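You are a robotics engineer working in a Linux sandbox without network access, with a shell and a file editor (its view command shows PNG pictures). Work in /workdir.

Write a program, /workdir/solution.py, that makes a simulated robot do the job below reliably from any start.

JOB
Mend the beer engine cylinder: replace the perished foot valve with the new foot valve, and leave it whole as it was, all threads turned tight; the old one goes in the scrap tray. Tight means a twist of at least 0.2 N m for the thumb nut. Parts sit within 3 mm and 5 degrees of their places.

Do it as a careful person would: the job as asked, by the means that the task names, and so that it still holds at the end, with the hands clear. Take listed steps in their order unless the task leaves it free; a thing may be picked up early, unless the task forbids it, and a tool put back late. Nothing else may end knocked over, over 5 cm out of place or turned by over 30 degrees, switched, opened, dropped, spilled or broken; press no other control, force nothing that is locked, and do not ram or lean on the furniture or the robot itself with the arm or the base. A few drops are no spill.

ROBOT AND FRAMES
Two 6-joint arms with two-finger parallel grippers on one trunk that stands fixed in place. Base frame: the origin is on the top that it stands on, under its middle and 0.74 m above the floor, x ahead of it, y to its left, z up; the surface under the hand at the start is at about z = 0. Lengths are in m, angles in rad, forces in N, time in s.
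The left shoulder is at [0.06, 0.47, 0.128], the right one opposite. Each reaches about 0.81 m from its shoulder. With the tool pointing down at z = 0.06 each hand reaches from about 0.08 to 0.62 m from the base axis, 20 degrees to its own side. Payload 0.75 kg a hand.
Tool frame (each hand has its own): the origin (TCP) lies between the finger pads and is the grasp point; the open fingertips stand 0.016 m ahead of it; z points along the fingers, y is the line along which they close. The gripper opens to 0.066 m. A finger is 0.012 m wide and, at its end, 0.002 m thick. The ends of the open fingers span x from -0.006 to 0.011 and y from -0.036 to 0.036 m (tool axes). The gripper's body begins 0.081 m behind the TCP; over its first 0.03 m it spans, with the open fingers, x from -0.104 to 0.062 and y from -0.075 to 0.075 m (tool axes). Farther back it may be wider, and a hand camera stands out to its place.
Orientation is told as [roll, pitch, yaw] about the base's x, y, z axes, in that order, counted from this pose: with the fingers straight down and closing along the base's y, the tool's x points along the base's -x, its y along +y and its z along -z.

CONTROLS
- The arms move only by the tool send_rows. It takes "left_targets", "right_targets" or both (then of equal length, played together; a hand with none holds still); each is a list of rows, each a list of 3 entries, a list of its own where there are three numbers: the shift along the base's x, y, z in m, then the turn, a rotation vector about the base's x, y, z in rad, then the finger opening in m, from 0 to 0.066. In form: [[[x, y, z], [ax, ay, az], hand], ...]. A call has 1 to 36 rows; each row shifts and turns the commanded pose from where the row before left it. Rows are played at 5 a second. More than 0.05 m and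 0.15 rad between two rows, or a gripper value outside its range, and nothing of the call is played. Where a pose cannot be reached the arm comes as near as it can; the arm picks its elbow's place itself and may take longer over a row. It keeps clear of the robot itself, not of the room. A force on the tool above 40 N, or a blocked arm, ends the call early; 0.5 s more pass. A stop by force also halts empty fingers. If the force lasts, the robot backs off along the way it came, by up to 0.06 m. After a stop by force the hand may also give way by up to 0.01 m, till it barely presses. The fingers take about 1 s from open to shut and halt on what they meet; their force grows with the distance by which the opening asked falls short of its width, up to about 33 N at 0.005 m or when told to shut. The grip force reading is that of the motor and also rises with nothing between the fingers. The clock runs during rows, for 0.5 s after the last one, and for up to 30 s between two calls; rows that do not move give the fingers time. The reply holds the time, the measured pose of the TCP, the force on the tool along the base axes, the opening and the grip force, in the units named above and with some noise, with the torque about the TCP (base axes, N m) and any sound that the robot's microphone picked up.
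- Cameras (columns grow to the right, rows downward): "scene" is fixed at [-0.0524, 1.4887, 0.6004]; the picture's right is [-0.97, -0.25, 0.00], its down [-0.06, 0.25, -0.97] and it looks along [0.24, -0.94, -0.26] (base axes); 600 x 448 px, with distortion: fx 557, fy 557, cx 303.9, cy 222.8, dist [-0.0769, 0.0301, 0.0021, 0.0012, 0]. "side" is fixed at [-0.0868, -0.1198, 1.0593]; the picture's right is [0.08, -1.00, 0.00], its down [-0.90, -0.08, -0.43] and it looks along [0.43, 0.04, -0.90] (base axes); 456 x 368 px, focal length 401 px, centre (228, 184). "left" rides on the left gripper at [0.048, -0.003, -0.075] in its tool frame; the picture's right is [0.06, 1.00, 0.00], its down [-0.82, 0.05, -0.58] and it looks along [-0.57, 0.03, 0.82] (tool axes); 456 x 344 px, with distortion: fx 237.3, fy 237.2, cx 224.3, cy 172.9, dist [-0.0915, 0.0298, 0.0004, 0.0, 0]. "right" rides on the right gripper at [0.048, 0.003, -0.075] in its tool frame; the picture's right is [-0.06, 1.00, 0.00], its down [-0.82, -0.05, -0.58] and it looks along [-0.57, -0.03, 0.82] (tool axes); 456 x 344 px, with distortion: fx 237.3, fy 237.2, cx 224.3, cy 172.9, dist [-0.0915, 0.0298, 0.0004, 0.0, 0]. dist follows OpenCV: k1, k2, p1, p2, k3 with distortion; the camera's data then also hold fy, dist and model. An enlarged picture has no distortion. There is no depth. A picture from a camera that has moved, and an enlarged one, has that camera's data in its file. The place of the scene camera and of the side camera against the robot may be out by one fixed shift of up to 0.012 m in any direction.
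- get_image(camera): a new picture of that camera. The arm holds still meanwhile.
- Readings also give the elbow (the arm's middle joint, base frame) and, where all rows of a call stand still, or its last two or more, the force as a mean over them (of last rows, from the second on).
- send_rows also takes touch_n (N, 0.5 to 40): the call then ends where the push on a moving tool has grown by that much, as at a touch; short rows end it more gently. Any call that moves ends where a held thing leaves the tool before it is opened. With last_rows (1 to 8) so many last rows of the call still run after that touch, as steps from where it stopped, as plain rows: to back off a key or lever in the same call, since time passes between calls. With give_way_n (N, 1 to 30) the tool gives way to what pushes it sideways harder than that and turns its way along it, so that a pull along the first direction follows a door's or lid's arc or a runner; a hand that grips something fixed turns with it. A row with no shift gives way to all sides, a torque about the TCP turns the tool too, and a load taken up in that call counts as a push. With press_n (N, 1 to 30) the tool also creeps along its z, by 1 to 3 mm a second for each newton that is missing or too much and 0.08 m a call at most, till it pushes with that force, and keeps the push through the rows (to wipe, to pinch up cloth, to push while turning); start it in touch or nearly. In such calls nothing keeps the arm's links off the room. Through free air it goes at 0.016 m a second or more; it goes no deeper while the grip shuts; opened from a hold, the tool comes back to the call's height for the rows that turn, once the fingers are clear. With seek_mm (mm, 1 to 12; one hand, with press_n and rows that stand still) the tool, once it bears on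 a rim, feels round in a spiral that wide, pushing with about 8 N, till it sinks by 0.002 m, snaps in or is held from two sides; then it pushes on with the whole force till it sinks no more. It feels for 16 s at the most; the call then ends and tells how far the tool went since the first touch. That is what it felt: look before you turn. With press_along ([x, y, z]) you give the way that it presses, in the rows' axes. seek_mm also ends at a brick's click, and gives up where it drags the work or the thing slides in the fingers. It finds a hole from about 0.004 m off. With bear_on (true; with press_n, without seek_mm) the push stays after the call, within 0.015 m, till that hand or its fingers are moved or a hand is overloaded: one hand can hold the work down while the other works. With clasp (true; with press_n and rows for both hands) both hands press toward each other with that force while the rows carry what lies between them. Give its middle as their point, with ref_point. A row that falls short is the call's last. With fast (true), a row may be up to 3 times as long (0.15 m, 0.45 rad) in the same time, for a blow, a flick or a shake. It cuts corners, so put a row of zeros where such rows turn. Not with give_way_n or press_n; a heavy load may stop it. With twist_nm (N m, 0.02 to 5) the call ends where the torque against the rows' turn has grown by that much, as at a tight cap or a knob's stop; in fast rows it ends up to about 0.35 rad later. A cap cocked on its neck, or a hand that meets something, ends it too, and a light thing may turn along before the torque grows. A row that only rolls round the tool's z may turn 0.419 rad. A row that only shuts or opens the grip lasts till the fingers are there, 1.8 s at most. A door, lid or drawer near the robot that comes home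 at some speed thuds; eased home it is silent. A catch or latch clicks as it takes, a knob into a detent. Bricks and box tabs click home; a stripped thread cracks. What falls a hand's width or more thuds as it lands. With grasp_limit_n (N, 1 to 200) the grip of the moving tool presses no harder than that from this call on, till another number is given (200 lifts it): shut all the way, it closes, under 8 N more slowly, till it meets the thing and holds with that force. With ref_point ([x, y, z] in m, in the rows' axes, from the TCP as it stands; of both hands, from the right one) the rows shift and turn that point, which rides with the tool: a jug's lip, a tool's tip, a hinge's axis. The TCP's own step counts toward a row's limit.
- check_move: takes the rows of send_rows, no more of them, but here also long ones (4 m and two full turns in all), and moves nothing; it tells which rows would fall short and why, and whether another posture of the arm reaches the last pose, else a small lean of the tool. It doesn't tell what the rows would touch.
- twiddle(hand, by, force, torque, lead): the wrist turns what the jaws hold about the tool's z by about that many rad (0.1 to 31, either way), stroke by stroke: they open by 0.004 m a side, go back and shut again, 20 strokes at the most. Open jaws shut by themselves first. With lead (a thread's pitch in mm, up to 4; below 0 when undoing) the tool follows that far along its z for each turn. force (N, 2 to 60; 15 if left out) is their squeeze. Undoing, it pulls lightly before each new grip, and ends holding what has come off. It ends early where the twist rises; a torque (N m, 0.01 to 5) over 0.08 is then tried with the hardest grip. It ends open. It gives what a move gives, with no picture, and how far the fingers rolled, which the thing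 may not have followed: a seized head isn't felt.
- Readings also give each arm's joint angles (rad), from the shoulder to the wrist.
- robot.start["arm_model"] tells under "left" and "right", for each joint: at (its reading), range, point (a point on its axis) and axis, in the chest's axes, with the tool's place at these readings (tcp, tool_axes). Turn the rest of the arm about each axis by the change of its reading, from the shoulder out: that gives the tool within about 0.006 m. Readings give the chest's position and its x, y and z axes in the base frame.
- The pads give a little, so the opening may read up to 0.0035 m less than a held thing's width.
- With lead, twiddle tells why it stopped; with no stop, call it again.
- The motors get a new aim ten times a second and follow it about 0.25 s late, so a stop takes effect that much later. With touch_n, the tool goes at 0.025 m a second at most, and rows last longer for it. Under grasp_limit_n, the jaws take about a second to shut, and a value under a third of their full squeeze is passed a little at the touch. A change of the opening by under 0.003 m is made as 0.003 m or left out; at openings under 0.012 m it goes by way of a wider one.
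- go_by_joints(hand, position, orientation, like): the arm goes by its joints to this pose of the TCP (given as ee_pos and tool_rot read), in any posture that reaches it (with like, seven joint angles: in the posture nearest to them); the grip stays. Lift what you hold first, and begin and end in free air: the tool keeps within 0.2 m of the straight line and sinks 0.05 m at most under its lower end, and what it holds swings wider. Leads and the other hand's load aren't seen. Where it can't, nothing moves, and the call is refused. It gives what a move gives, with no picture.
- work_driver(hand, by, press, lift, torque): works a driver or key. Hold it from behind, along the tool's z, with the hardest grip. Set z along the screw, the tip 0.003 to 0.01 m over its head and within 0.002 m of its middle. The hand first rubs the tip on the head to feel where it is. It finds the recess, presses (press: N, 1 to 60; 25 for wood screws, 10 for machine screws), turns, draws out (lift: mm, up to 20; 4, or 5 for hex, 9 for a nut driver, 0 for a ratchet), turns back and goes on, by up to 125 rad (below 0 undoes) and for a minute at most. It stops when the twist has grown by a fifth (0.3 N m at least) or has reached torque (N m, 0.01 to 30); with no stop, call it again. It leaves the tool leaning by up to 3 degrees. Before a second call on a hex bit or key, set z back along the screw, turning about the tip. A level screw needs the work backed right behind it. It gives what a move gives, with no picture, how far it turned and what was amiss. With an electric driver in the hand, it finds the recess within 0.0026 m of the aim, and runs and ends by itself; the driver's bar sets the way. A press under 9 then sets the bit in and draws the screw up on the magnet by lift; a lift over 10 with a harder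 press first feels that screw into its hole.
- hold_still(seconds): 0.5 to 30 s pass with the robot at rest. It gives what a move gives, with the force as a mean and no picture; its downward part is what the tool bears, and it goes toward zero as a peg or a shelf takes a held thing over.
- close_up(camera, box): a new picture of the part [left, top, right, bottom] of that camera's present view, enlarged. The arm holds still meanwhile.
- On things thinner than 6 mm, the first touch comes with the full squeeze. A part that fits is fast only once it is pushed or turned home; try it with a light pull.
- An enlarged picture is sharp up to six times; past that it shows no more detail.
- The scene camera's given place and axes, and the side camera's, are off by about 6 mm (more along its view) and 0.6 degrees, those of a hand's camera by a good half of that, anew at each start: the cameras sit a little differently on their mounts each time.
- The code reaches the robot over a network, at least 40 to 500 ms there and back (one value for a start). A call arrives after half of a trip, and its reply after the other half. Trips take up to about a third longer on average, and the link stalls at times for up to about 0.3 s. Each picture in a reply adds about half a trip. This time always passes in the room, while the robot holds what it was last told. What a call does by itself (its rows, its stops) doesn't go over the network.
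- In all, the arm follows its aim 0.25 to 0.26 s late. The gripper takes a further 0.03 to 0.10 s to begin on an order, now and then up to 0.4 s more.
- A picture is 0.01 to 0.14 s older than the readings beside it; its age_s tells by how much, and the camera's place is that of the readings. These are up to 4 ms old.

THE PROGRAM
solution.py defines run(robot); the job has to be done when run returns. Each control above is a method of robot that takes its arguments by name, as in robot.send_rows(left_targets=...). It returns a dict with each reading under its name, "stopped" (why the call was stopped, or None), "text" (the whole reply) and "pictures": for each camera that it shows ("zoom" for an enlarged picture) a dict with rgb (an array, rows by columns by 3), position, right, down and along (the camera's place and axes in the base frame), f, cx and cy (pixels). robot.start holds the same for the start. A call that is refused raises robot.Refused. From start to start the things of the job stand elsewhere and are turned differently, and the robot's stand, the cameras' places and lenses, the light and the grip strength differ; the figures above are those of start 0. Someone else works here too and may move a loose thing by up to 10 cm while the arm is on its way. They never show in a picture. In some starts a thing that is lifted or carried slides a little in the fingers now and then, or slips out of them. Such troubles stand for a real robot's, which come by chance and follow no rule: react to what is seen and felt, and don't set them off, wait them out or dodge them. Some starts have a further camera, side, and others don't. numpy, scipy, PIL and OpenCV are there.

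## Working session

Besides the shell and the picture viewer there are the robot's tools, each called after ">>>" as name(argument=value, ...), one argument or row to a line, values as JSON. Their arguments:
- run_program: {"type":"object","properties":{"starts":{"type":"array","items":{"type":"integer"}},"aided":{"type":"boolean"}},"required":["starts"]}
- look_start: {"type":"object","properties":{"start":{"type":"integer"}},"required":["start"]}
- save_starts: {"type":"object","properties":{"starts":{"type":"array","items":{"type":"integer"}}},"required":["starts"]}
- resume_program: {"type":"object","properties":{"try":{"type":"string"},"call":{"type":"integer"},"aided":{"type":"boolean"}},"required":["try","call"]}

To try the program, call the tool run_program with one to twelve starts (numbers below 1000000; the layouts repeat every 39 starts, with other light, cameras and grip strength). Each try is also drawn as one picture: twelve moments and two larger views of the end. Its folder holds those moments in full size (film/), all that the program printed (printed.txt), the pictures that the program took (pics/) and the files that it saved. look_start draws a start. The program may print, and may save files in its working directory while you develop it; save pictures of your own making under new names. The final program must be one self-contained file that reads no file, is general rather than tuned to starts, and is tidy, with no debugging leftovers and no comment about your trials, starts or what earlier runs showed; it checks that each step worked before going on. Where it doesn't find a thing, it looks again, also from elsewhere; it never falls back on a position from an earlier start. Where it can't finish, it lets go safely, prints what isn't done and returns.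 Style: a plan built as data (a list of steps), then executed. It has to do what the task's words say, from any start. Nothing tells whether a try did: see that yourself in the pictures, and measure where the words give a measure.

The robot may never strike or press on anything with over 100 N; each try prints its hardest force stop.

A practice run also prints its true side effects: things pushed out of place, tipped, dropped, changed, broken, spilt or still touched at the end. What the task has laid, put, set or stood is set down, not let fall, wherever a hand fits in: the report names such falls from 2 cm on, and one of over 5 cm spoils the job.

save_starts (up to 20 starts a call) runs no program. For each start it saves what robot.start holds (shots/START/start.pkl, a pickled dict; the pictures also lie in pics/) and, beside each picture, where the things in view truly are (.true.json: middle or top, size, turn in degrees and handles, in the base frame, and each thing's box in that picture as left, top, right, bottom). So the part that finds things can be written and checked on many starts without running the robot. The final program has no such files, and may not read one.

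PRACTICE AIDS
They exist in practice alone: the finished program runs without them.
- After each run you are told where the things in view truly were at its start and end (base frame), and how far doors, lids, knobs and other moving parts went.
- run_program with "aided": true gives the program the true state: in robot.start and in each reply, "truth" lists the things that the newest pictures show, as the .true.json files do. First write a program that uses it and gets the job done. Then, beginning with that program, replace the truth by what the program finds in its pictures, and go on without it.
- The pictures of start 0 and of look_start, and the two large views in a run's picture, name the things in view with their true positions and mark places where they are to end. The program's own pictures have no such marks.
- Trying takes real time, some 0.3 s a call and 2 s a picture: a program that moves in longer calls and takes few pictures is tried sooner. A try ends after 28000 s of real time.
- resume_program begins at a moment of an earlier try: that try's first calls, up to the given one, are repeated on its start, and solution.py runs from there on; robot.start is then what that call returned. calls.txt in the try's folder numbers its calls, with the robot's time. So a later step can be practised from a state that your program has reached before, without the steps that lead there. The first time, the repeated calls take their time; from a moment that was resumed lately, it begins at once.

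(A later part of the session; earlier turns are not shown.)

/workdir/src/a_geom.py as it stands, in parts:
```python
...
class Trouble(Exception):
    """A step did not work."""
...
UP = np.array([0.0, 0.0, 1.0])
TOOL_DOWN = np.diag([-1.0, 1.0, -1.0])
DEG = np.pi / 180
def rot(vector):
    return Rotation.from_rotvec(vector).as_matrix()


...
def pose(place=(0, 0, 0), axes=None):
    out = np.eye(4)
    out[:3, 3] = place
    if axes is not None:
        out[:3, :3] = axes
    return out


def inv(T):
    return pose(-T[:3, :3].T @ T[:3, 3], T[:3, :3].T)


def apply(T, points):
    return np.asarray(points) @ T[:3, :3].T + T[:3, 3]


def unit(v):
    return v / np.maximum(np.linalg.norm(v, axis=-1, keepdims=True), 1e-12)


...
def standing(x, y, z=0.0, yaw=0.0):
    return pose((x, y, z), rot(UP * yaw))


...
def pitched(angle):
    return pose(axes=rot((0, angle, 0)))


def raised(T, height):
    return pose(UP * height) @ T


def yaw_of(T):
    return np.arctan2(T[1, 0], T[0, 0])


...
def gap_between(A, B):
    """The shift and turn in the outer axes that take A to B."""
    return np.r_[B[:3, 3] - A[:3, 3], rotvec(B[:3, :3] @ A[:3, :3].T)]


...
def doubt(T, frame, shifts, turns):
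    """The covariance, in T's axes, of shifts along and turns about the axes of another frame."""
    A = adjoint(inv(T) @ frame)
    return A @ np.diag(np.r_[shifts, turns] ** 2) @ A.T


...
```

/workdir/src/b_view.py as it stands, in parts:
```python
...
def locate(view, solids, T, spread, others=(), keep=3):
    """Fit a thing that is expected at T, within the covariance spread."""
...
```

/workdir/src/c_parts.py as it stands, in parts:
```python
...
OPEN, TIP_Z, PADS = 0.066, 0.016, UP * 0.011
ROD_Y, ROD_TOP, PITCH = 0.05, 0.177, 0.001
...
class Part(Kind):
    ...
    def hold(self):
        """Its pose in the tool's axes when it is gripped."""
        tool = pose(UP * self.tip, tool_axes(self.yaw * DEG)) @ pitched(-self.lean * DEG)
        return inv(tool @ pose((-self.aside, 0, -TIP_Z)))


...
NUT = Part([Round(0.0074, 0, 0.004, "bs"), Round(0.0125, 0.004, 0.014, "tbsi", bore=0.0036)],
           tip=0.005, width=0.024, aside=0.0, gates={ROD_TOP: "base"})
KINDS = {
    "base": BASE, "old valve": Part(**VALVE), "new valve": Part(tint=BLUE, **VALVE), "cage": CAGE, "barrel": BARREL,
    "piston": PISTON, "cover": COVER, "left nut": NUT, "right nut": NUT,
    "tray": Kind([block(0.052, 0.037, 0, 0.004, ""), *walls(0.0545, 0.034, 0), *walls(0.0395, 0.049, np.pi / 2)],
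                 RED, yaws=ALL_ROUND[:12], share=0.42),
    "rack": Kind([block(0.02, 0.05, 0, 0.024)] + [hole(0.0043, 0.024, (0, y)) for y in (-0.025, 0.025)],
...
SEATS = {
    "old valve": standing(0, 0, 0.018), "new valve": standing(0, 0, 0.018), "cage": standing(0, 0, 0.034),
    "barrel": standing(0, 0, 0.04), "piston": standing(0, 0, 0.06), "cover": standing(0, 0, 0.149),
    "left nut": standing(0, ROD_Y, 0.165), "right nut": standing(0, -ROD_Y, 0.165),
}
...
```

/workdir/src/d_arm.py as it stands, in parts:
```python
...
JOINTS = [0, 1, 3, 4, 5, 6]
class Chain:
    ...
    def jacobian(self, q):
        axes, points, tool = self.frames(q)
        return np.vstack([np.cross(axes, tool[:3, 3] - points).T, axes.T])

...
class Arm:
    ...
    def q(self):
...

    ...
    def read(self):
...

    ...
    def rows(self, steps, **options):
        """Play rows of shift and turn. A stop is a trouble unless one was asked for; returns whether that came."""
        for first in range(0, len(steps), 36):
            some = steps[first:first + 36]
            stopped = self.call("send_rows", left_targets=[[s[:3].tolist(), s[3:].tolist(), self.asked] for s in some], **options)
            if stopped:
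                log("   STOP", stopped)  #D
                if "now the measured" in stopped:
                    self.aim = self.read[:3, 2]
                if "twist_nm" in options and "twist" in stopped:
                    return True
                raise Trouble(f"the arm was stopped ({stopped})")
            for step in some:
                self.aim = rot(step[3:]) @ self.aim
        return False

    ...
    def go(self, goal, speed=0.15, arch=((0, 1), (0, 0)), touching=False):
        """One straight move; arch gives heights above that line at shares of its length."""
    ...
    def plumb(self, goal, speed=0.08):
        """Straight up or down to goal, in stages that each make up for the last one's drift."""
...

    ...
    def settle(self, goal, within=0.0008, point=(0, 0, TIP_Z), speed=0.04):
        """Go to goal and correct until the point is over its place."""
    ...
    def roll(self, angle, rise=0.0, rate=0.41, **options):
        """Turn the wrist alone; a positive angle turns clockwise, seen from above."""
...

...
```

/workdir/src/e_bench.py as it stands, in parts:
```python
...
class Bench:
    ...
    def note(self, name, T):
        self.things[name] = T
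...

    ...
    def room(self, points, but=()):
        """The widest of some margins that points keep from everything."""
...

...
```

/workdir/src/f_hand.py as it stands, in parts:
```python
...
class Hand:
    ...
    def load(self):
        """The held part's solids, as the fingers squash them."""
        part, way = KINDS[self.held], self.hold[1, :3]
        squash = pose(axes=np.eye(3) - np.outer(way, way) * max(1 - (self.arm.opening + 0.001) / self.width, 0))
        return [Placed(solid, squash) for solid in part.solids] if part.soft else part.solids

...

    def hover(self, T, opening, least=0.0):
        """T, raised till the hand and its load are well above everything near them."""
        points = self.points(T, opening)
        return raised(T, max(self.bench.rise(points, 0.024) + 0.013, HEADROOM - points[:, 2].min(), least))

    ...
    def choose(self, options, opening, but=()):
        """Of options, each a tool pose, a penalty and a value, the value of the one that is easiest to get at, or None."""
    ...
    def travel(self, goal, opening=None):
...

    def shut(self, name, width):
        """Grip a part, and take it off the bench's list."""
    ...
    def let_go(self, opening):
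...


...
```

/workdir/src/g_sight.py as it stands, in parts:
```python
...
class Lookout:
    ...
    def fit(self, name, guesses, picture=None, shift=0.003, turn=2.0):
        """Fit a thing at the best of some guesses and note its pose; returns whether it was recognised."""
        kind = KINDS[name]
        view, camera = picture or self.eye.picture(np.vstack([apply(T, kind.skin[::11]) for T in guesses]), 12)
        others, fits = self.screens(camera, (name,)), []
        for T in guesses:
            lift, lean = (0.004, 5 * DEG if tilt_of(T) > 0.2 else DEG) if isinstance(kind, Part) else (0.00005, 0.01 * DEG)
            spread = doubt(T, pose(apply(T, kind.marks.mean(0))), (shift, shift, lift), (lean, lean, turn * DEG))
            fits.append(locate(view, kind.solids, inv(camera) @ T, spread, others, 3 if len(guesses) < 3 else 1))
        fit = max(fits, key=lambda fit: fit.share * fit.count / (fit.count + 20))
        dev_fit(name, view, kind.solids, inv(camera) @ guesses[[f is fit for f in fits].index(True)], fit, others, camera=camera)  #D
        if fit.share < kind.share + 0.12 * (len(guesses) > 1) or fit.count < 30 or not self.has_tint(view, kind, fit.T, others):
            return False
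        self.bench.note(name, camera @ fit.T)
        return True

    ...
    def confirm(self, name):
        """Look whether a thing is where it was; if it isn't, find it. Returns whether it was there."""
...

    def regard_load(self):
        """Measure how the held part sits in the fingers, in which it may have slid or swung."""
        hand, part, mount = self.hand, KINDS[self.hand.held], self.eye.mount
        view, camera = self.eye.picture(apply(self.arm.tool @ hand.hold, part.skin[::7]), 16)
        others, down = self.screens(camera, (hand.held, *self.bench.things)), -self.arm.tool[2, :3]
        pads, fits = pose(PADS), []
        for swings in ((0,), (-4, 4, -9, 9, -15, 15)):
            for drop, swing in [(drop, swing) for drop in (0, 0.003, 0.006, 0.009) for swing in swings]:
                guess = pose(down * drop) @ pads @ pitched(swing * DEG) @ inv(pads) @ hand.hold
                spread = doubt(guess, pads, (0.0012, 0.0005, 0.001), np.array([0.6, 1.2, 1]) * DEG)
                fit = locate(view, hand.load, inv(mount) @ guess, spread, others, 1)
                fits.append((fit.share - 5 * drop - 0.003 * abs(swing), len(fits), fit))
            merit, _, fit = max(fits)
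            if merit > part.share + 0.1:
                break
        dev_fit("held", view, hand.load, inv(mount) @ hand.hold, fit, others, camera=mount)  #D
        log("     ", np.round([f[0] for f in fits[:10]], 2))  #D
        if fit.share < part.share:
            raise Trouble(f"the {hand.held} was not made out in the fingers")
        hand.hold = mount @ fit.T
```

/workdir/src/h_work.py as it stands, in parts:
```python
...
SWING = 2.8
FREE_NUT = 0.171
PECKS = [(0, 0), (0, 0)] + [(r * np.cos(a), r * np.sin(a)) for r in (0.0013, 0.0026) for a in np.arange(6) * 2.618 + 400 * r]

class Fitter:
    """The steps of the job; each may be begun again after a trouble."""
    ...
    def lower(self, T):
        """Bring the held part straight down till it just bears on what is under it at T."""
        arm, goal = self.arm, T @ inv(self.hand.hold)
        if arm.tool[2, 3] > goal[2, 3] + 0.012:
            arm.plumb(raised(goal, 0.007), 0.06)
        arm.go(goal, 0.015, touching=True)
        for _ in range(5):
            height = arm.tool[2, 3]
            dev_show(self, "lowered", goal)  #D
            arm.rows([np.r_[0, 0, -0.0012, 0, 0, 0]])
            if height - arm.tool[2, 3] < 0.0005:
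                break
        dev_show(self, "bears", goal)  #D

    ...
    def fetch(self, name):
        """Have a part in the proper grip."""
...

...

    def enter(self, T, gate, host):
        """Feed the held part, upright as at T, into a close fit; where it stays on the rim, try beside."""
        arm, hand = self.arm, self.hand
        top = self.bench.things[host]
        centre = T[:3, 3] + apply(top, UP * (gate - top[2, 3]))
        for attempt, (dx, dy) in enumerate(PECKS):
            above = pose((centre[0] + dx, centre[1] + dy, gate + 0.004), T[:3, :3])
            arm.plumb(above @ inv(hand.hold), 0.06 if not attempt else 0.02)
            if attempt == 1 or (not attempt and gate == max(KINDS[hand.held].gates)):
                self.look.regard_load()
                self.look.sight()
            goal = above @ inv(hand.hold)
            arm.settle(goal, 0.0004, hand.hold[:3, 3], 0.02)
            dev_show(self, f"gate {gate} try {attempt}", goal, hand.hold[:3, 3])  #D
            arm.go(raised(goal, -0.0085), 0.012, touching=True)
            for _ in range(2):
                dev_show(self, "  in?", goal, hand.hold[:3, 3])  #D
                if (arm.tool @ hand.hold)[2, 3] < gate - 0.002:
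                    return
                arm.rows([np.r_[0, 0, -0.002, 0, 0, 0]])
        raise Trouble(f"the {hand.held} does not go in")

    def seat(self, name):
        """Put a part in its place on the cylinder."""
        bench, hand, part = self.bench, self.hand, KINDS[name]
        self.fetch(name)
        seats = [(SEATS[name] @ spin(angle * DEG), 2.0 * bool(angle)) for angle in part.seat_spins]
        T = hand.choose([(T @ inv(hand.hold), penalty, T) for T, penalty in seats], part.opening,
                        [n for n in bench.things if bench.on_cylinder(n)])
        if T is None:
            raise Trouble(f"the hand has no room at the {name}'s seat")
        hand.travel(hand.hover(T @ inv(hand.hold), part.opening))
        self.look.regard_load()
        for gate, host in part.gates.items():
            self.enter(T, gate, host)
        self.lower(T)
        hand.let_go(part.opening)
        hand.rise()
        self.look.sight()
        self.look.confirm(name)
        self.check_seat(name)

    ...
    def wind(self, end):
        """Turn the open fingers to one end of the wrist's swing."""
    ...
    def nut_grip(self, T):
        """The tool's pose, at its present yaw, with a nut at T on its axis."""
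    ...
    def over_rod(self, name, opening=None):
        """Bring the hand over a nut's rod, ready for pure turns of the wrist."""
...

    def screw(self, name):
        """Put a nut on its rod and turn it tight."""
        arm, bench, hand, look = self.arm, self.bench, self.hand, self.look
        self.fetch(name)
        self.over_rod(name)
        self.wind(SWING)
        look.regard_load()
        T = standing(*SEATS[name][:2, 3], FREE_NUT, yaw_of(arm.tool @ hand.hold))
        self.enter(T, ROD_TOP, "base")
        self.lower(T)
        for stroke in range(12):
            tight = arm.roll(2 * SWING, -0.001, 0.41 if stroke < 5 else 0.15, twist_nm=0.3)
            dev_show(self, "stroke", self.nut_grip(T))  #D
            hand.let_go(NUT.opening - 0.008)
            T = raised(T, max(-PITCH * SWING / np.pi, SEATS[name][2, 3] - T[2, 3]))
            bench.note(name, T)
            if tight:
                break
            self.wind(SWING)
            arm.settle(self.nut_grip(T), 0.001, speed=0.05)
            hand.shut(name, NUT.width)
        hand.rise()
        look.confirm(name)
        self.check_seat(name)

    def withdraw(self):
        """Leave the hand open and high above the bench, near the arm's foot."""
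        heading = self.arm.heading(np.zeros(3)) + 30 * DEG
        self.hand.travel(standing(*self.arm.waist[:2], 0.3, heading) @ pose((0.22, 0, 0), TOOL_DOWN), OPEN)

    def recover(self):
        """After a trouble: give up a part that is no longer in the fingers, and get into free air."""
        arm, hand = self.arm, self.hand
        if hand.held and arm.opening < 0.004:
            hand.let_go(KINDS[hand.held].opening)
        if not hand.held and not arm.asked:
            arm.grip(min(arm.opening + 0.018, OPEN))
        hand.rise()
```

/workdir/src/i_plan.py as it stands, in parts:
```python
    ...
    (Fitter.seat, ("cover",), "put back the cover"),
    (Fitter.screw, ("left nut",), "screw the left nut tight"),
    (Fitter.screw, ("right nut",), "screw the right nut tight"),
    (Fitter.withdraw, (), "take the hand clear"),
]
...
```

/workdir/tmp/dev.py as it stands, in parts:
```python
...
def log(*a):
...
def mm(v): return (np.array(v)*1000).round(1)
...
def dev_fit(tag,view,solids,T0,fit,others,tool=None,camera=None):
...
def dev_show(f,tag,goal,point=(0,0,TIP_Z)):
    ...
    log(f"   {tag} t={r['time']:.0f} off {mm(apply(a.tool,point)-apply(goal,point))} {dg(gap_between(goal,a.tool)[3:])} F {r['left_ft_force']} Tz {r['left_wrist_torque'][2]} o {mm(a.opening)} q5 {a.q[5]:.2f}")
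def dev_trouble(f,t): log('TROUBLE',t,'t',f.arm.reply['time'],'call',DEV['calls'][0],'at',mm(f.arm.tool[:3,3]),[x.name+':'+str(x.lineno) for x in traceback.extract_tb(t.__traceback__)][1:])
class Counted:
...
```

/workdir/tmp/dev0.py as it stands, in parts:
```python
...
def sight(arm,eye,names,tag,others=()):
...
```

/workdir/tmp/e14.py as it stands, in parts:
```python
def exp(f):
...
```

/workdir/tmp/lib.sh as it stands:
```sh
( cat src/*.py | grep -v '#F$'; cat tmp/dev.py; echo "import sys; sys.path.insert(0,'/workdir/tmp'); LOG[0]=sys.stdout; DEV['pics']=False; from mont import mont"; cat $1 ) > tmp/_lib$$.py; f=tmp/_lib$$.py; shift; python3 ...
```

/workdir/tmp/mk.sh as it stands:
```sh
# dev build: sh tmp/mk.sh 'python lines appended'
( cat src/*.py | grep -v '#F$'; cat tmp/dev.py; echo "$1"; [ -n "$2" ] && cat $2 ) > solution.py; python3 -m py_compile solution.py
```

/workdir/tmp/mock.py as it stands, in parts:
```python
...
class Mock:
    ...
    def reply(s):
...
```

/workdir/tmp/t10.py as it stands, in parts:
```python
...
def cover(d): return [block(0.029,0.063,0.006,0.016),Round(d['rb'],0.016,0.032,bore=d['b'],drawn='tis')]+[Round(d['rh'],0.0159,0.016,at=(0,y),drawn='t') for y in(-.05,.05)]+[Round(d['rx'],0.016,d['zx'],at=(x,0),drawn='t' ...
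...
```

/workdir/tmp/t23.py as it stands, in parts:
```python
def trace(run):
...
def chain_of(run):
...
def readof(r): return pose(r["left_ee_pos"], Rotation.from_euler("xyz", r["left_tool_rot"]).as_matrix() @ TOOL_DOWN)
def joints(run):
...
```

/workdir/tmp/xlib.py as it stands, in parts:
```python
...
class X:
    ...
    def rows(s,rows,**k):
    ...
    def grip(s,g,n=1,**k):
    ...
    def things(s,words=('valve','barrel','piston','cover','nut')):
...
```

View /workdir/tmp/m.png

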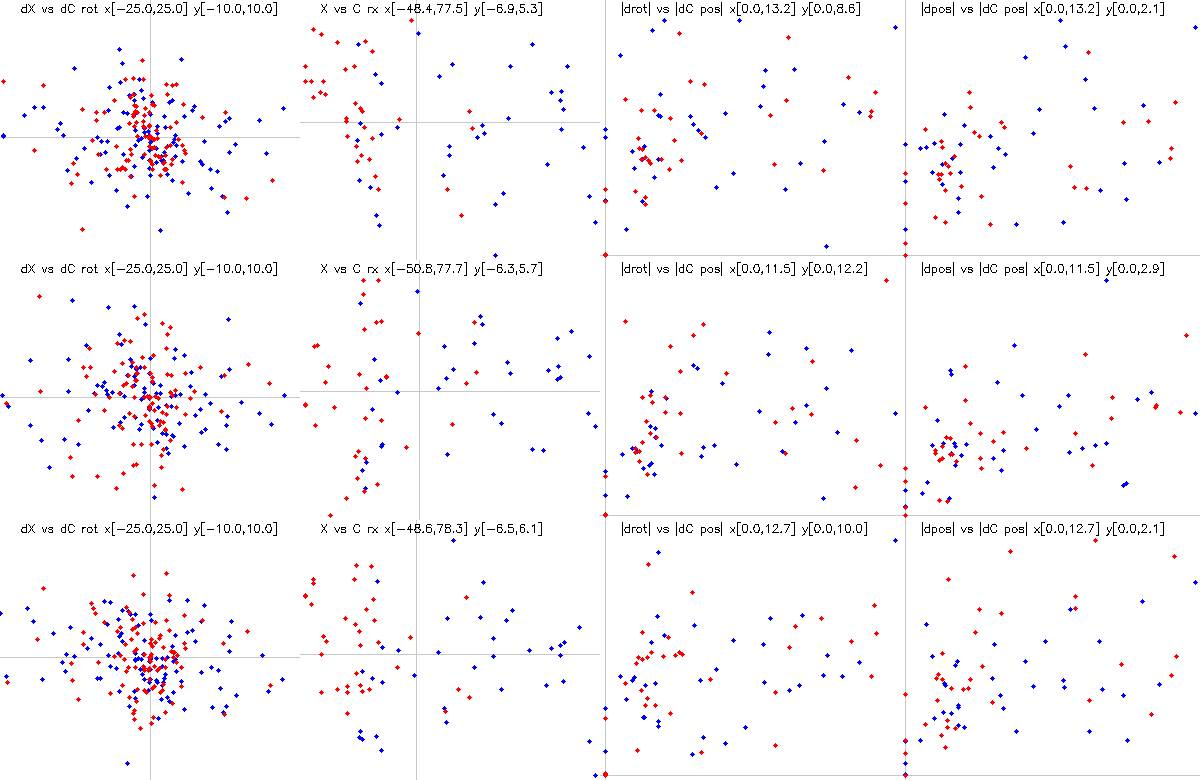

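```bash
cd /workdir && cat tmp/tr.py tmp/plot.py > tmp/t23.py; cat >> tmp/t23.py <<'E'
def playop(C,p,q0):
    out=[]; q=q0
    for c in C: q=np.clip(q,c-p,c+p); out.append(q)
    return np.array(out)
for run in sys.argv[1:]:
    R=joints(run)[:78]; Q=np.array([r[2] for r in R]); L=np.array([r[3] for r in R]); C=Q+L; res=[]; ps=[]
    Qr=np.array([np.array(r[5]['left_joint angles'])[JOINTS] for r in R])
    for j in range(6):
        best=min((np.std((Qr[:,j]-playop(C[:,j],p,C[0,j]))[6:]),p) for p in np.arange(0,0.015,0.0002)); ps.append(best)
        e=(Qr[:,j]-playop(C[:,j],best[1],C[0,j]))[6:]; res.append(e-e.mean())
    E=np.array(res).T; J=chain_of(run).jacobian(Q.mean(0)); X=E@J.T*1000; CX=(C[6:]-C[6:].mean(0))@J.T*1000
    print(run,'from joints: play',mm([p[1] for p in ps]),'sd',mm([p[0] for p in ps]),X.std(0).round(2))
    per=np.geomspace(1.1,40,4000)
    def pk(x,w=None):
        a=np.abs((np.exp(2j*np.pi*x[None]/per[:,None])*(1 if w is None else w/w.std())).mean(1)); return (round(per[a.argmax()],3),round(a.max(),2))
    per=np.geomspace(1.1,3,4000); print(' grid Qr',[pk(1000*Qr[:,j]) for j in range(6)]); print(' grid Q',[pk(1000*Q[:,j]) for j in range(6)])
    per=np.geomspace(1.1,40,4000); print(' cart',[pk(CX[:,j],X[:,j]) for j in range(6)]); print(' joint',[pk(1000*Qr[6:,j],E[:,j]) for j in range(6)])
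    dC=np.diff(CX,axis=0); print(' corr last step',[round(np.corrcoef(np.tanh(dC[:,j]/dC[:,j].std()*3),X[1:,j])[0,1],2) for j in range(6)])
    if run==sys.argv[1]:
        for k in range(20,45): print(R[k+6][1],dC[k-1].round(1),X[k].round(1))
E
sh tmp/lib.sh tmp/t23.py 028_start3 028_start1 | sed 's/np.float64//g'
```

```text
028_start3 from joints: play [5.6 9.2 5.6 2.4 1.8 5.2] sd [1.3 2.1 2.4 2.1 2.5 2.5] [0.51 0.43 0.75 2.98 2.26 2.7 ]
 grid Qr [((2.325), (0.58)), ((2.326), (0.64)), ((1.744), (0.5)), ((2.335), (0.62)), ((1.746), (0.54)), ((2.352), (0.56))]
 grid Q [((1.871), (0.36)), ((2.458), (0.27)), ((1.227), (0.3)), ((1.208), (0.3)), ((1.383), (0.28)), ((1.161), (0.27))]
 cart [((1.747), (0.25)), ((5.535), (0.28)), ((1.284), (0.32)), ((22.668), (0.3)), ((6.577), (0.24)), ((2.227), (0.37))]
 joint [((2.721), (0.29)), ((1.91), (0.4)), ((3.292), (0.35)), ((2.069), (0.31)), ((15.612), (0.28)), ((4.445), (0.32))]
 corr last step [(-0.29), (-0.38), (-0.28), (-0.49), (-0.33), (-0.29)]
1 [-7.   0.9 -1.7 12.4 10.7 -4.6] [ 0.2 -0.5  0.7 -3.8 -2.3  1.9]
3 [-1.1  0.6 -0.3  2.4  3.9  2. ] [-0.5 -0.3  0.8 -6.7 -0.2  1.4]
1 [ -4.7  -9.    8.4 -36.5 -16.  -21.7] [ 0.6  0.4 -0.8  2.8  1.9  3.5]
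1 [ -6.8  -5.7   4.9 -25.3   4.4 -25.2] [ 0.8 -0.1 -0.8  3.6  2.3  1. ]
1 [-1.5 -1.7  1.1 -3.9 -2.4 -7.3] [ 0.7  0.2  0.6 -4.9  1.3  1.8]
3 [ -1.1  -2.9   5.  -19.8  -7.6 -11.2] [-0.2  0.3 -0.3  1.5  2.1  2.5]
1 [ 0.7 -1.2  1.1 -7.2 -4.6 -2.6] [ 0.1  0.3  0.6  2.   1.4 -2. ]
2 [ 0.  0. -0. -0.  0. -0.] [ 0.6 -0.3  0.6 -1.  -1.1 -2.2]
1 [-1.  -0.3  0.8 -2.7 -0.2 -1.5] [ 0.9 -0.4 -0.4  2.1 -0.5 -2.4]
1 [-5.8  0.2 -1.8  1.8  8.7  7.7] [ 1.  -0.5  0.5 -6.4 -3.3 -0.5]
1 [-1.7  0.8  1.1 -3.9  0.2  2. ] [ 0.8 -0.7  0.5 -4.3 -4.9 -1.6]
1 [-1.4 -1.5  0.5 -5.2  0.3 -3.6] [-0.3 -0.3 -0.   3.9 -3.   0.3]
3 [-6.  -2.1 -3.2 -0.5 14.8  5.6] [ 0.3  0.6  1.6 -0.1 -3.7 -1. ]
1 [2.2 1.  0.3 1.2 4.3 7.3] [ 0.4  0.   1.6 -1.8 -5.9  1.9]
3 [ 0.4 -0.4 -0.4  0.4  5.4 -2.4] [-0.6  0.3  1.3 -0.3 -0.8  1.8]
1 [ 0.6  0.5 -2.4  6.7  9.4 -1.2] [-0.2  0.2  1.1 -4.   1.1 -0.1]
1 [ 3.1 -2.9 -3.4 -1.4 13.7  5.9] [ 0.4  0.7  0.1 -0.9  1.5  1.2]
1 [ 0.2 -0.4 -1.5  2.5  3.9 -2.1] [ 0.   0.6  1.2 -4.5 -0.8  3. ]
2 [0. 0. 0. 0. 0. 0.] [ 0.   0.6  1.2 -4.5 -0.8  3. ]
1 [  6.8  -4.4  -1.8  -9.3 -10.  -11.7] [-1.4  0.8 -1.   0.3  3.  -4.1]
1 [ 2.9  0.6 -0.  -1.  -5.7  1.3] [-0.   0.3 -0.7  2.8 -2.4 -3.5]
1 [ 1.4 -0.1 -0.8  2.3 -2.8 -0.1] [-1.2  0.7  0.1  0.6  0.4 -2.4]
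1 [ 2.5  0.4  0.4  0.9 -4.2 -2.4] [-0.6  0.4 -1.6  3.   0.8  0.4]
1 [ 2.1  0.2 -0.1  0.8 -2.6  1.8] [-0.7 -0.5 -1.3  0.7  2.4 -1.3]
3 [-0.9 -0.8 -1.4 -1.   2.7 -0.8] [-0.6 -0.5 -1.1 -0.1  1.7 -1.4]
028_start1 from joints: play [4.2 7.  6.8 1.8 2.  4.2] sd [2.  2.9 3.4 2.5 2.9 3.6] [0.64 0.64 0.89 2.75 3.07 2.94]
 grid Qr [((1.749), (0.56)), ((2.331), (0.55)), ((1.744), (0.59)), ((2.333), (0.49)), ((1.746), (0.56)), ((1.738), (0.55))]
 grid Q [((1.238), (0.33)), ((1.1), (0.3)), ((1.796), (0.29)), ((1.711), (0.28)), ((1.315), (0.32)), ((1.583), (0.23))]
 cart [((1.16), (0.23)), ((3.586), (0.3)), ((27.401), (0.37)), ((1.716), (0.32)), ((1.162), (0.3)), ((1.13), (0.34))]
 joint [((1.268), (0.33)), ((28.301), (0.44)), ((3.912), (0.29)), ((4.461), (0.32)), ((10.224), (0.35)), ((9.113), (0.32))]
 corr last step [(-0.1), (-0.16), (0.01), (-0.31), (-0.03), (-0.42)]
```

```bash
cd /workdir && cat tmp/tr.py > tmp/t23.py; cat >> tmp/t23.py <<'E'
data=[]
for run in sys.argv[1:]:
    R=joints(run)[:78]; Q=np.array([r[2] for r in R]); L=np.array([r[3] for r in R]); data.append((Q,Q+L,[r[1] for r in R],chain_of(run).jacobian(Q.mean(0))))
P=np.arange(0,0.013,0.0004)[:,None]
def score(f):
    tot=[]
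    for Q,C,N,J in data:
        A=f(C,N,J); q=np.tile(A[0],(len(P),1)); out=[]
        for c in A: q=np.clip(q,c-P,c+P); out.append(q)
        tot.append((Q[:,None]-np.array(out))[6:].std(0).min(0))
    return 1000*np.mean(tot,0)
print('plain',score(lambda C,N,J:C).round(2))
def tolmodel(tp,tr,sub,mode):
    def f(C,N,J):
        a=C[0]; out=[a]
        for k in range(1,len(C)):
            for s in np.linspace(0,1,sub*N[k]+1)[1:]:
                c=C[k-1]+(C[k]-C[k-1])*s; e=J@(c-a); p,r=np.linalg.norm(e[:3])/tp,np.linalg.norm(e[3:])/tr
                if (max(p,r) if mode else np.hypot(p,r))>1: a=c
            out.append(a)
        return np.array(out)
    return f
res=[(score(tolmodel(tp,tr,sub,1)).mean(),tp,tr,sub) for tp in (0.0005,0.001,0.0015,0.002,0.003) for tr in (0.003,0.005,0.008,0.01,0.015,0.02) for sub in (1,2,4,10)]
for r in sorted(res)[:5]: print(r)
# rounding of the commanded pose
for run,(Q,C,N,J) in zip(sys.argv[1:],data): pass
def rounded(run,dp,dr,kind):
    ch=chain_of(run); cmd=None; out=[]
    for n,k,a,r,st in trace(run):
        if k=='go_by_joints': cmd=readof({'left_ee_pos':a['position'],'left_tool_rot':a['orientation']})
        elif k=='send_rows' and cmd is not None:
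            for s,t,o in a['left_targets']: cmd=pose(cmd[:3,3]+s,rot(t)@cmd[:3,:3])
        if cmd is not None and k in('send_rows','go_by_joints'):
            Rr=Rotation.from_matrix(cmd[:3,:3]@TOOL_DOWN)
            R2={'euler':lambda:Rotation.from_euler('xyz',np.round(Rr.as_euler('xyz')/dr)*dr),'vec':lambda:Rotation.from_rotvec(np.round(Rr.as_rotvec()/dr)*dr)}[kind]()
            out.append(gap_between(cmd,pose(np.round(cmd[:3,3]/dp)*dp,R2.as_matrix()@TOOL_DOWN)))
    return np.array(out[:78])
for kind in('euler','vec'):
  for dp in (1e-6,0.001):
    for dr in (1e-6,0.005,0.5*DEG,0.01):
        G={id(d[1]):rounded(run,dp,dr,kind) for run,d in zip(sys.argv[1:],data)}
        print(kind,dp,round(dr,4),score(lambda C,N,J:C+G[id(C)]@np.linalg.inv(J).T).round(2))
E
sh tmp/lib.sh tmp/t23.py 028_start3 028_start1 028_start2 028_start4| sed 's/np.float64//g'
```

```text
plain [1.62 2.19 2.68 2.17 2.64 2.78]
((2.3406781824371503), 0.0005, 0.005, 10)
((2.3406781824371503), 0.0005, 0.008, 10)
((2.3406781824371503), 0.0005, 0.01, 10)
((2.3406781824371503), 0.0005, 0.015, 10)
((2.3406781824371503), 0.0005, 0.02, 10)
euler 1e-06 0.0 [1.62 2.19 2.68 2.17 2.64 2.78]
euler 1e-06 0.005 [1.8  2.22 2.79 2.45 2.91 2.73]
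euler 1e-06 0.0087 [2.19 2.58 3.29 3.13 3.6  3.59]
euler 1e-06 0.01 [2.18 2.83 3.03 3.1  3.69 3.75]
euler 0.001 0.0 [1.81 2.39 2.98 2.17 2.82 2.91]
euler 0.001 0.005 [1.95 2.44 3.12 2.45 3.09 2.87]
euler 0.001 0.0087 [2.3  2.65 3.32 3.13 3.63 3.72]
euler 0.001 0.01 [2.39 2.96 3.2  3.1  3.72 3.8 ]
vec 1e-06 0.0 [1.62 2.19 2.68 2.17 2.64 2.78]
vec 1e-06 0.005 [1.7  2.4  2.81 2.38 2.97 2.92]
vec 1e-06 0.0087 [1.93 2.54 3.15 2.73 3.28 3.27]
vec 1e-06 0.01 [2.05 2.62 3.37 3.22 3.6  3.51]
vec 0.001 0.0 [1.81 2.39 2.98 2.17 2.82 2.91]
vec 0.001 0.005 [1.85 2.59 3.04 2.38 3.15 3.05]
vec 0.001 0.0087 [2.06 2.75 3.36 2.73 3.34 3.45]
vec 0.001 0.01 [2.21 2.84 3.64 3.22 3.74 3.65]
```

```bash
cd /workdir && python3 - <<'E'
def sub(p,a,b,n=1):
    s=open(p).read(); assert s.count(a)>=1,(p,a); open(p,'w').write(s.replace(a,b) if n==0 else s.replace(a,b,n))
def cut(p,a,z,b):
    s=open(p).read(); i=s.index(a); j=s.index(z,i); open(p,'w').write(s[:i]+b+s[j:])
open('tmp/ed.py','w').write('''def sub(p,a,b,n=1):
    p='src/'+p+'.py' if '/' not in p else p
    s=open(p).read(); assert s.count(a)>=1,(p,a); open(p,'w').write(s.replace(a,b) if n==0 else s.replace(a,b,n))
def cut(p,a,z,b):
    p='src/'+p+'.py' if '/' not in p else p
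    s=open(p).read(); i=s.index(a); j=s.index(z,i) if z else len(s); open(p,'w').write(s[:i]+b+s[j:])
''')
exec(open('tmp/ed.py').read())
sub('d_arm','"twist" in stopped','"torque" in stopped')
sub('f_hand','(self.arm.opening + 0.001)','(self.arm.opening + 0.0016)')
sub('f_hand','''    def hover(self''','''    def tool_for(self, T):
        """The tool's pose that has the held part's foot at T; it leans no more for a swung part than there is room."""
        part, tool = KINDS[self.held], T @ inv(self.hold)
        if part.lean and np.hypot(*T[:2, 3]) < 0.02:
            proper = T @ inv(part.hold)
            turn = gap_between(proper, tool)[3:]
            axes = rot(unit(turn) * min(np.linalg.norm(turn), 1.2 * DEG)) @ proper[:3, :3]
            tool = pose(T[:3, 3] - axes @ self.hold[:3, 3], axes)
        return tool

    def hover(self''')
cut('g_sight','        pads, fits = pose(PADS), []','        dev_fit("held"','''        pads, fits = pose(PADS), []
        for swings in ((0,), (-4, 4, -9, 9, -15, 15)):
            for drop, swing in [(drop, swing) for drop in (0, 0.003, 0.006, 0.009) for swing in swings]:
                guess = pose(down * drop) @ pads @ pitched(swing * DEG) @ inv(pads) @ hand.hold
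                spread = doubt(guess, pads, (0.0012, 0.0005, 0.001), np.array([0.5, 0.5 if part.soft else 1.2, 1]) * DEG)
                fit = locate(view, hand.load, inv(mount) @ guess, spread, others, 1)
                fits.append((fit.share - 5 * drop - 0.06 * bool(swing), len(fits), fit))
            merit, _, fit = max(fits)
            if merit > part.share + 0.08:
                break
''')
sub('g_sight','kind.share + 0.12 * (len(guesses) > 1)','kind.share + 0.1 * (shift > 0.003)')
sub('h_work','''PECKS = [(0, 0), (0, 0)] + [(r * np.cos(a), r * np.sin(a)) for r in (0.0013, 0.0026) for a in np.arange(6) * 2.618 + 400 * r]''',
'''TIGHT = 0.3
PECKS = [(0, 0)] + [0.00055 * np.sqrt(k) * np.array([np.cos(2.4 * k), np.sin(2.4 * k)]) for k in range(16)]''')
sub('h_work','arm, goal = self.arm, T @ inv(self.hand.hold)','arm, goal = self.arm, self.hand.tool_for(T)')
cut('h_work','    def enter(self','    def seat(self','''    def enter(self, T, gate, host):
        """Feed the held part, upright as at T, into a close fit; where it stays on the rim, try beside."""
        arm, hand = self.arm, self.hand
        top = self.bench.things[host]
        centre = T[:2, 3] + 0.5 * apply(top, UP * (gate - top[2, 3]))[:2]
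        for attempt, aside in enumerate(PECKS):
            above = pose((*(centre + aside), gate + 0.003), T[:3, :3])
            arm.plumb(hand.tool_for(raised(above, 0.001)), 0.02 if attempt else 0.06)
            if attempt % 6 == 2 or (not attempt and gate == max(KINDS[hand.held].gates)):
                self.look.regard_load()
                self.look.sight()
            goal, foot = hand.tool_for(above), hand.hold[:3, 3]
            arm.settle(goal, 0.0004, foot, 0.02)
            dev_show(self, f"gate {gate} try {attempt}", goal, foot)  #D
            for _ in range(4):
                height = apply(arm.tool, foot)[2]
                arm.go(raised(goal, height - above[2, 3] - 0.0035), 0.01, touching=True)
                dev_show(self, "  in?", goal, foot)  #D
                if apply(arm.tool, foot)[2] < gate - 0.0025:
                    return
                if height < gate + 0.0015 and apply(arm.tool, foot)[2] > height - 0.001:
                    break
        raise Trouble(f"the {hand.held} does not go in")

''')
sub('h_work','''        T = hand.choose([(T @ inv(hand.hold), penalty, T) for T, penalty in seats], part.opening,''','''        T = hand.choose([(hand.tool_for(T), penalty, T) for T, penalty in seats], part.opening,''')
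sub('h_work','''        hand.travel(hand.hover(T @ inv(hand.hold), part.opening))''','''        hand.travel(hand.hover(hand.tool_for(T), part.opening))''')
cut('h_work','    def screw(self','    def withdraw','''    def start_nut(self, name):
        """Put a nut on its rod and turn it till the thread takes."""
        arm, hand = self.arm, self.hand
        if hand.held == name or not self.on_rod(self.bench.things[name]):
            self.fetch(name)
            self.over_rod(name)
            self.wind(SWING)
            self.look.regard_load()
            T = standing(*SEATS[name][:2, 3], FREE_NUT, yaw_of(arm.tool @ hand.hold))
            self.enter(T, ROD_TOP, "base")
            self.lower(T)
            arm.roll(2 * SWING, -PITCH, twist_nm=TIGHT)
            hand.let_go(NUT.opening - 0.008)

    def on_rod(self, T):
        return np.hypot(T[0, 3], abs(T[1, 3]) - ROD_Y) < 0.004 and 0.15 < T[2, 3] < ROD_TOP - 0.002

    def stroke(self, name, angle, rate=0.41):
        """Turn a nut down its rod; returns whether it came tight."""
        arm, T = self.arm, self.bench.things[name]
        self.wind(angle / 2)
        arm.settle(self.nut_grip(T), 0.001, speed=0.05)
        self.hand.shut(name, NUT.width)
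        tight = arm.roll(angle, -PITCH * angle / (2 * np.pi), rate, twist_nm=TIGHT)
        dev_show(self, f"stroke {angle:.1f}", self.nut_grip(T))  #D
        self.hand.let_go(NUT.opening - 0.008)
        self.bench.note(name, raised(T, -PITCH * (angle / 2 - arm.q[5]) / (2 * np.pi)))
        return tight

    def gap_under(self, name):
        """Look how far a nut stands above the cover."""
        self.over_rod(name, NUT.opening - 0.008)
        self.look.confirm("cover")
        self.look.confirm(name)
        gap = (inv(self.bench.things["cover"]) @ self.bench.things[name] - inv(SEATS["cover"]) @ SEATS[name])[2, 3]
        log("   gap", mm(gap), dev_truth("nut", "cover"))  #D
        return gap

    def run_down(self, name):
        """Spin a nut down till it all but touches the cover, which one tight nut alone would tip."""
        for _ in range(6):
            self.start_nut(name)
            gap = self.gap_under(name)
            if self.on_rod(self.bench.things[name]):
                if gap < 0.0008:
                    return
                angle = 2 * np.pi * (gap - (0.0012 if gap > 0.0025 else 0.0004)) / PITCH
                count = int(np.ceil(angle / (2 * SWING)))
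                if any(self.stroke(name, angle / count) for _ in range(count)):
                    raise Trouble(f"the {name} binds on its rod")
        raise Trouble(f"the {name} does not run down")

    def tighten(self, name):
        """Turn a nut slowly till the wrist feels the twist."""
        self.over_rod(name, NUT.opening - 0.008)
        self.look.confirm(name)
        if not any(self.stroke(name, SWING, 0.08) for _ in range(8)):
            raise Trouble(f"the {name} does not come tight")

''')
cut('h_work','        if hand.held and arm.opening < 0.004','        if not hand.held and not','''        if hand.held and (arm.opening < 0.004 or self.on_rod(arm.tool @ hand.hold)):
            hand.let_go(KINDS[hand.held].opening)
''')
cut('i_plan','    (Fitter.screw, ("left','    (Fitter.withdraw','''    (Fitter.run_down, ("left nut",), "run the left nut down"),
    (Fitter.run_down, ("right nut",), "run the right nut down"),
    (Fitter.tighten, ("right nut",), "tighten the right nut"),
    (Fitter.tighten, ("left nut",), "tighten the left nut"),
    (Fitter.tighten, ("right nut",), "try the right nut again"),
''')
sub('tmp/dev.py','def dev_trouble','''def dev_truth(*keys): return [(t['name'],t.get('middle')) for t in DEV.get('truth',[]) if any(k in t['name'] for k in keys)]
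def dev_trouble''')
E
cat > tmp/e15.py <<'E'
def exp(f):
    a=f.arm; log(DEV.get('truth'))
    for name in ('right nut','left nut','right nut'):
        f.gap_under(name); T=f.bench.things[name]; done=False
        for s in range(3):
            f.wind(SWING); a.settle(f.nut_grip(T),0.001,speed=0.05); a.grip(0); out=[]; tz=0
            while a.q[5]>-SWING and not done:
                a.rows([np.r_[0,0,0,a.aim*(0.15 if tz<0.13 and (out[3:] or s) else 0.02)]]+[np.zeros(6)]*2); tz=a.reply['left_wrist_torque'][2]; out.append(f'{a.q[5]:.2f}:{tz}'); done=tz>0.38
            log(name,' '.join(out)); a.grip(0.034)
            if done: break
    f.gap_under(name); log(DEV.get('truth'))
    return True
HOOKS[16]=exp
E
ls shots/0/pics | head -3; head -c 400 shots/0/pics/*left.true.json; sh tmp/lib.sh tmp/t21.py runs/027_start0/07[78]*held.pkl runs/027_start0/08[13]*held.pkl runs/027_start1/0{66,69,23,27}*held.pkl 2>&1 | cut -c1-170; sh tmp/mk.sh 'RESUME=("027_start1",14)' tmp/e15.py
```

```text
000_left.json
000_left.png
000_left.true.json
{"time_s": 0.0, "things": [{"name": "foot valve", "centre": [0.47, 0.219, 0.017], "size": [0.028, 0.028, 0.034], "yaw": 52.0, "tilt": 0, "foot_top_z": [0.0, 0.034], "box": [175, 154, 190, 168]}, {"name": "steel barrel", "centre": [0.3, 0.162, 0.097], "size": [0.056, 0.056, 0.115], "yaw": -94.0, "tilt": 0, "foot_top_z": [0.04, 0.155], "box": [90, 49, 146, 63]}, {"name": "piston", "centre": [0.3, 0.  [001_held] share 0.57 n 214 d [-0.8  0.1  0.6] [0.2 0.  0.1] at [ 2.1  0.  40.1] tilt 175.6 yaw 130.9
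      [0.57 0.56 0.53 0.38]
new valve 0.3
  [002_held] share 0.57 n 206 d [-3.1 -0.  -0.7] [ 0.1 -8.5  0.2] at [ 1.9  0.3 39.9] tilt 176.2 yaw 131.6
      [0.44 0.43 0.39 0.22 0.47 0.34 0.51 0.24 0.39 0.2 ]
new valve 2.1
  [003_held] share 0.59 n 213 d [-0.7 -0.1  1. ] [ 0.3 -0.4 -0.1] at [ 2.6  0.7 40.6] tilt 173.8 yaw 131.6
      [0.59 0.57 0.54 0.47]
new valve 0.3
  [004_held] share 0.53 n 210 d [-0.5 -0.2  0.8] [ 0.6 -0.4 -0.4] at [ 2.4  0.7 40.5] tilt 174.3 yaw 131.7
      [0.53 0.5  0.46 0.32]
new valve 0.3
  [005_held] share 0.49 n 211 d [-2.1  0.6  0.6] [-0.9 -1.2  0.9] at [ 0.4  0.6 39.5] tilt 176.9 yaw 132.2
      [0.49 0.48 0.45 0.29 0.43 0.29 0.32 0.3  0.24 0.22]
old valve 2.3
  [006_held] share 0.67 n 221 d [-0.9  0.2 -0. ] [-0.3 -0.7 -0. ] at [ 2.5  0.2 39.5] tilt 176.3 yaw 131.2
      [0.67 0.65 0.62 0.32]
new valve 0.3
  [007_held] share 0.38 n 250 d [-1.4  0.5  1.3] [-0.   0.1  0.6] at [-15.    0.5   9.1] tilt 78.1 yaw -179.5
      [0.38 0.36 0.34 0.31 0.22 0.25 0.17 0.27 0.19 0.2 ]
the new valve was not made out in the fingers
new valve 2.1
  [008_held] share 0.25 n 218 d [-0.7  0.5 -0.4] [0.2 0.4 0.5] at [-7.   0.4 27.1] tilt 150.5 yaw 1.0
      [0.25 0.19 0.22 0.22 0.19 0.17 0.13 0.14 0.1  0.14]
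the new valve was not made out in the fingers
new valve 2.2
```

```bash
cd /workdir && sed -i "s/(t\['name'\],t.get('middle'))/(t['name'],t['centre'][2],t['yaw'],t['tilt'])/" tmp/dev.py && grep -n width tmp/t21.py; sed -i "s/log(DEV.get('truth'))/log([t for t in DEV.get('truth',[]) if 'nut' in t['name']])/" tmp/e15.py; sh tmp/mk.sh 'RESUME=("027_start1",14)' tmp/e15.py
```

```text
5:    arm=NS(opening=e['opening'],tool=e['tool']); hand=Hand(arm,Bench()); hand.held,hand.hold,hand.width=n,e['hold'],KINDS[n].width
```

>>> resume_program(
  try="027_start1",
  call=626,
  aided=true,
)

```text
start 1: the program ran to its end; ended at 1461 s after 508 calls; force stops 0; side effects: none; picture: runs/029_start1/film.png
truly, at the start (base frame, m): foot valve middle [0.344, 0.364, 0.014], turned 38.0 degrees; valve cage middle [0.225, 0.242, 0.047], turned -88.0 degrees; steel barrel middle [0.225, 0.242, 0.097], turned -88.0 degrees; piston middle [0.225, 0.242, 0.136], turned -88.0 degrees; top cover middle [0.225, 0.242, 0.165], turned -88.0 degrees; thumb nut middle [0.223, 0.292, 0.172], turned -88.0 degrees; thumb nut middle [0.227, 0.192, 0.172], turned -88.0 degrees; scrap tray top [0.36, 0.081, 0.004], turned -119.0 degrees; tasting glass middle [0.307, -0.561, 0.035], turned 92.0 degrees; tasting glass middle [0.219, -0.564, 0.035], turned 92.0 degrees; tasting glass middle [0.395, -0.557, 0.035], turned 92.0 degrees; red miniature middle [0.398, -0.642, 0.053], turned -88.0 degrees; blue miniature middle [0.4, -0.708, 0.053], turned -88.0 degrees; leaflet middle [0.537, 0.202, 0.133], turned -88.0 degrees; leaflet middle [0.565, -0.264, 0.133], turned -88.0 degrees; green miniature middle [0.403, -0.774, 0.053], turned -88.0 degrees
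truly, at the end (base frame, m): foot valve middle [0.225, 0.242, 0.035], turned 133.0 degrees; valve cage middle [0.225, 0.243, 0.047], turned -88.0 degrees; steel barrel middle [0.225, 0.243, 0.097], turned -165.0 degrees; piston middle [0.225, 0.243, 0.136], turned -75.0 degrees; top cover middle [0.225, 0.242, 0.165], turned -88.0 degrees; thumb nut middle [0.223, 0.292, 0.172], turned 64.0 degrees; thumb nut middle [0.227, 0.192, 0.172], turned -86.0 degrees; perished foot valve middle [0.352, 0.087, 0.021], turned -79.0 degrees; scrap tray top [0.36, 0.081, 0.004], turned -119.0 degrees; scrap tray middle [0.36, 0.081, 0.013], turned -119.0 degrees; tasting glass middle [0.307, -0.561, 0.035], turned 92.0 degrees; tasting glass middle [0.219, -0.564, 0.035], turned 92.0 degrees; tasting glass middle [0.395, -0.557, 0.035], turned 92.0 degrees; leaflet middle [0.537, 0.202, 0.133], turned -88.0 degrees; red miniature middle [0.398, -0.642, 0.053], turned -88.0 degrees; sealing ring middle [0.256, -0.099, 0.033], turned 92.0 degrees
```

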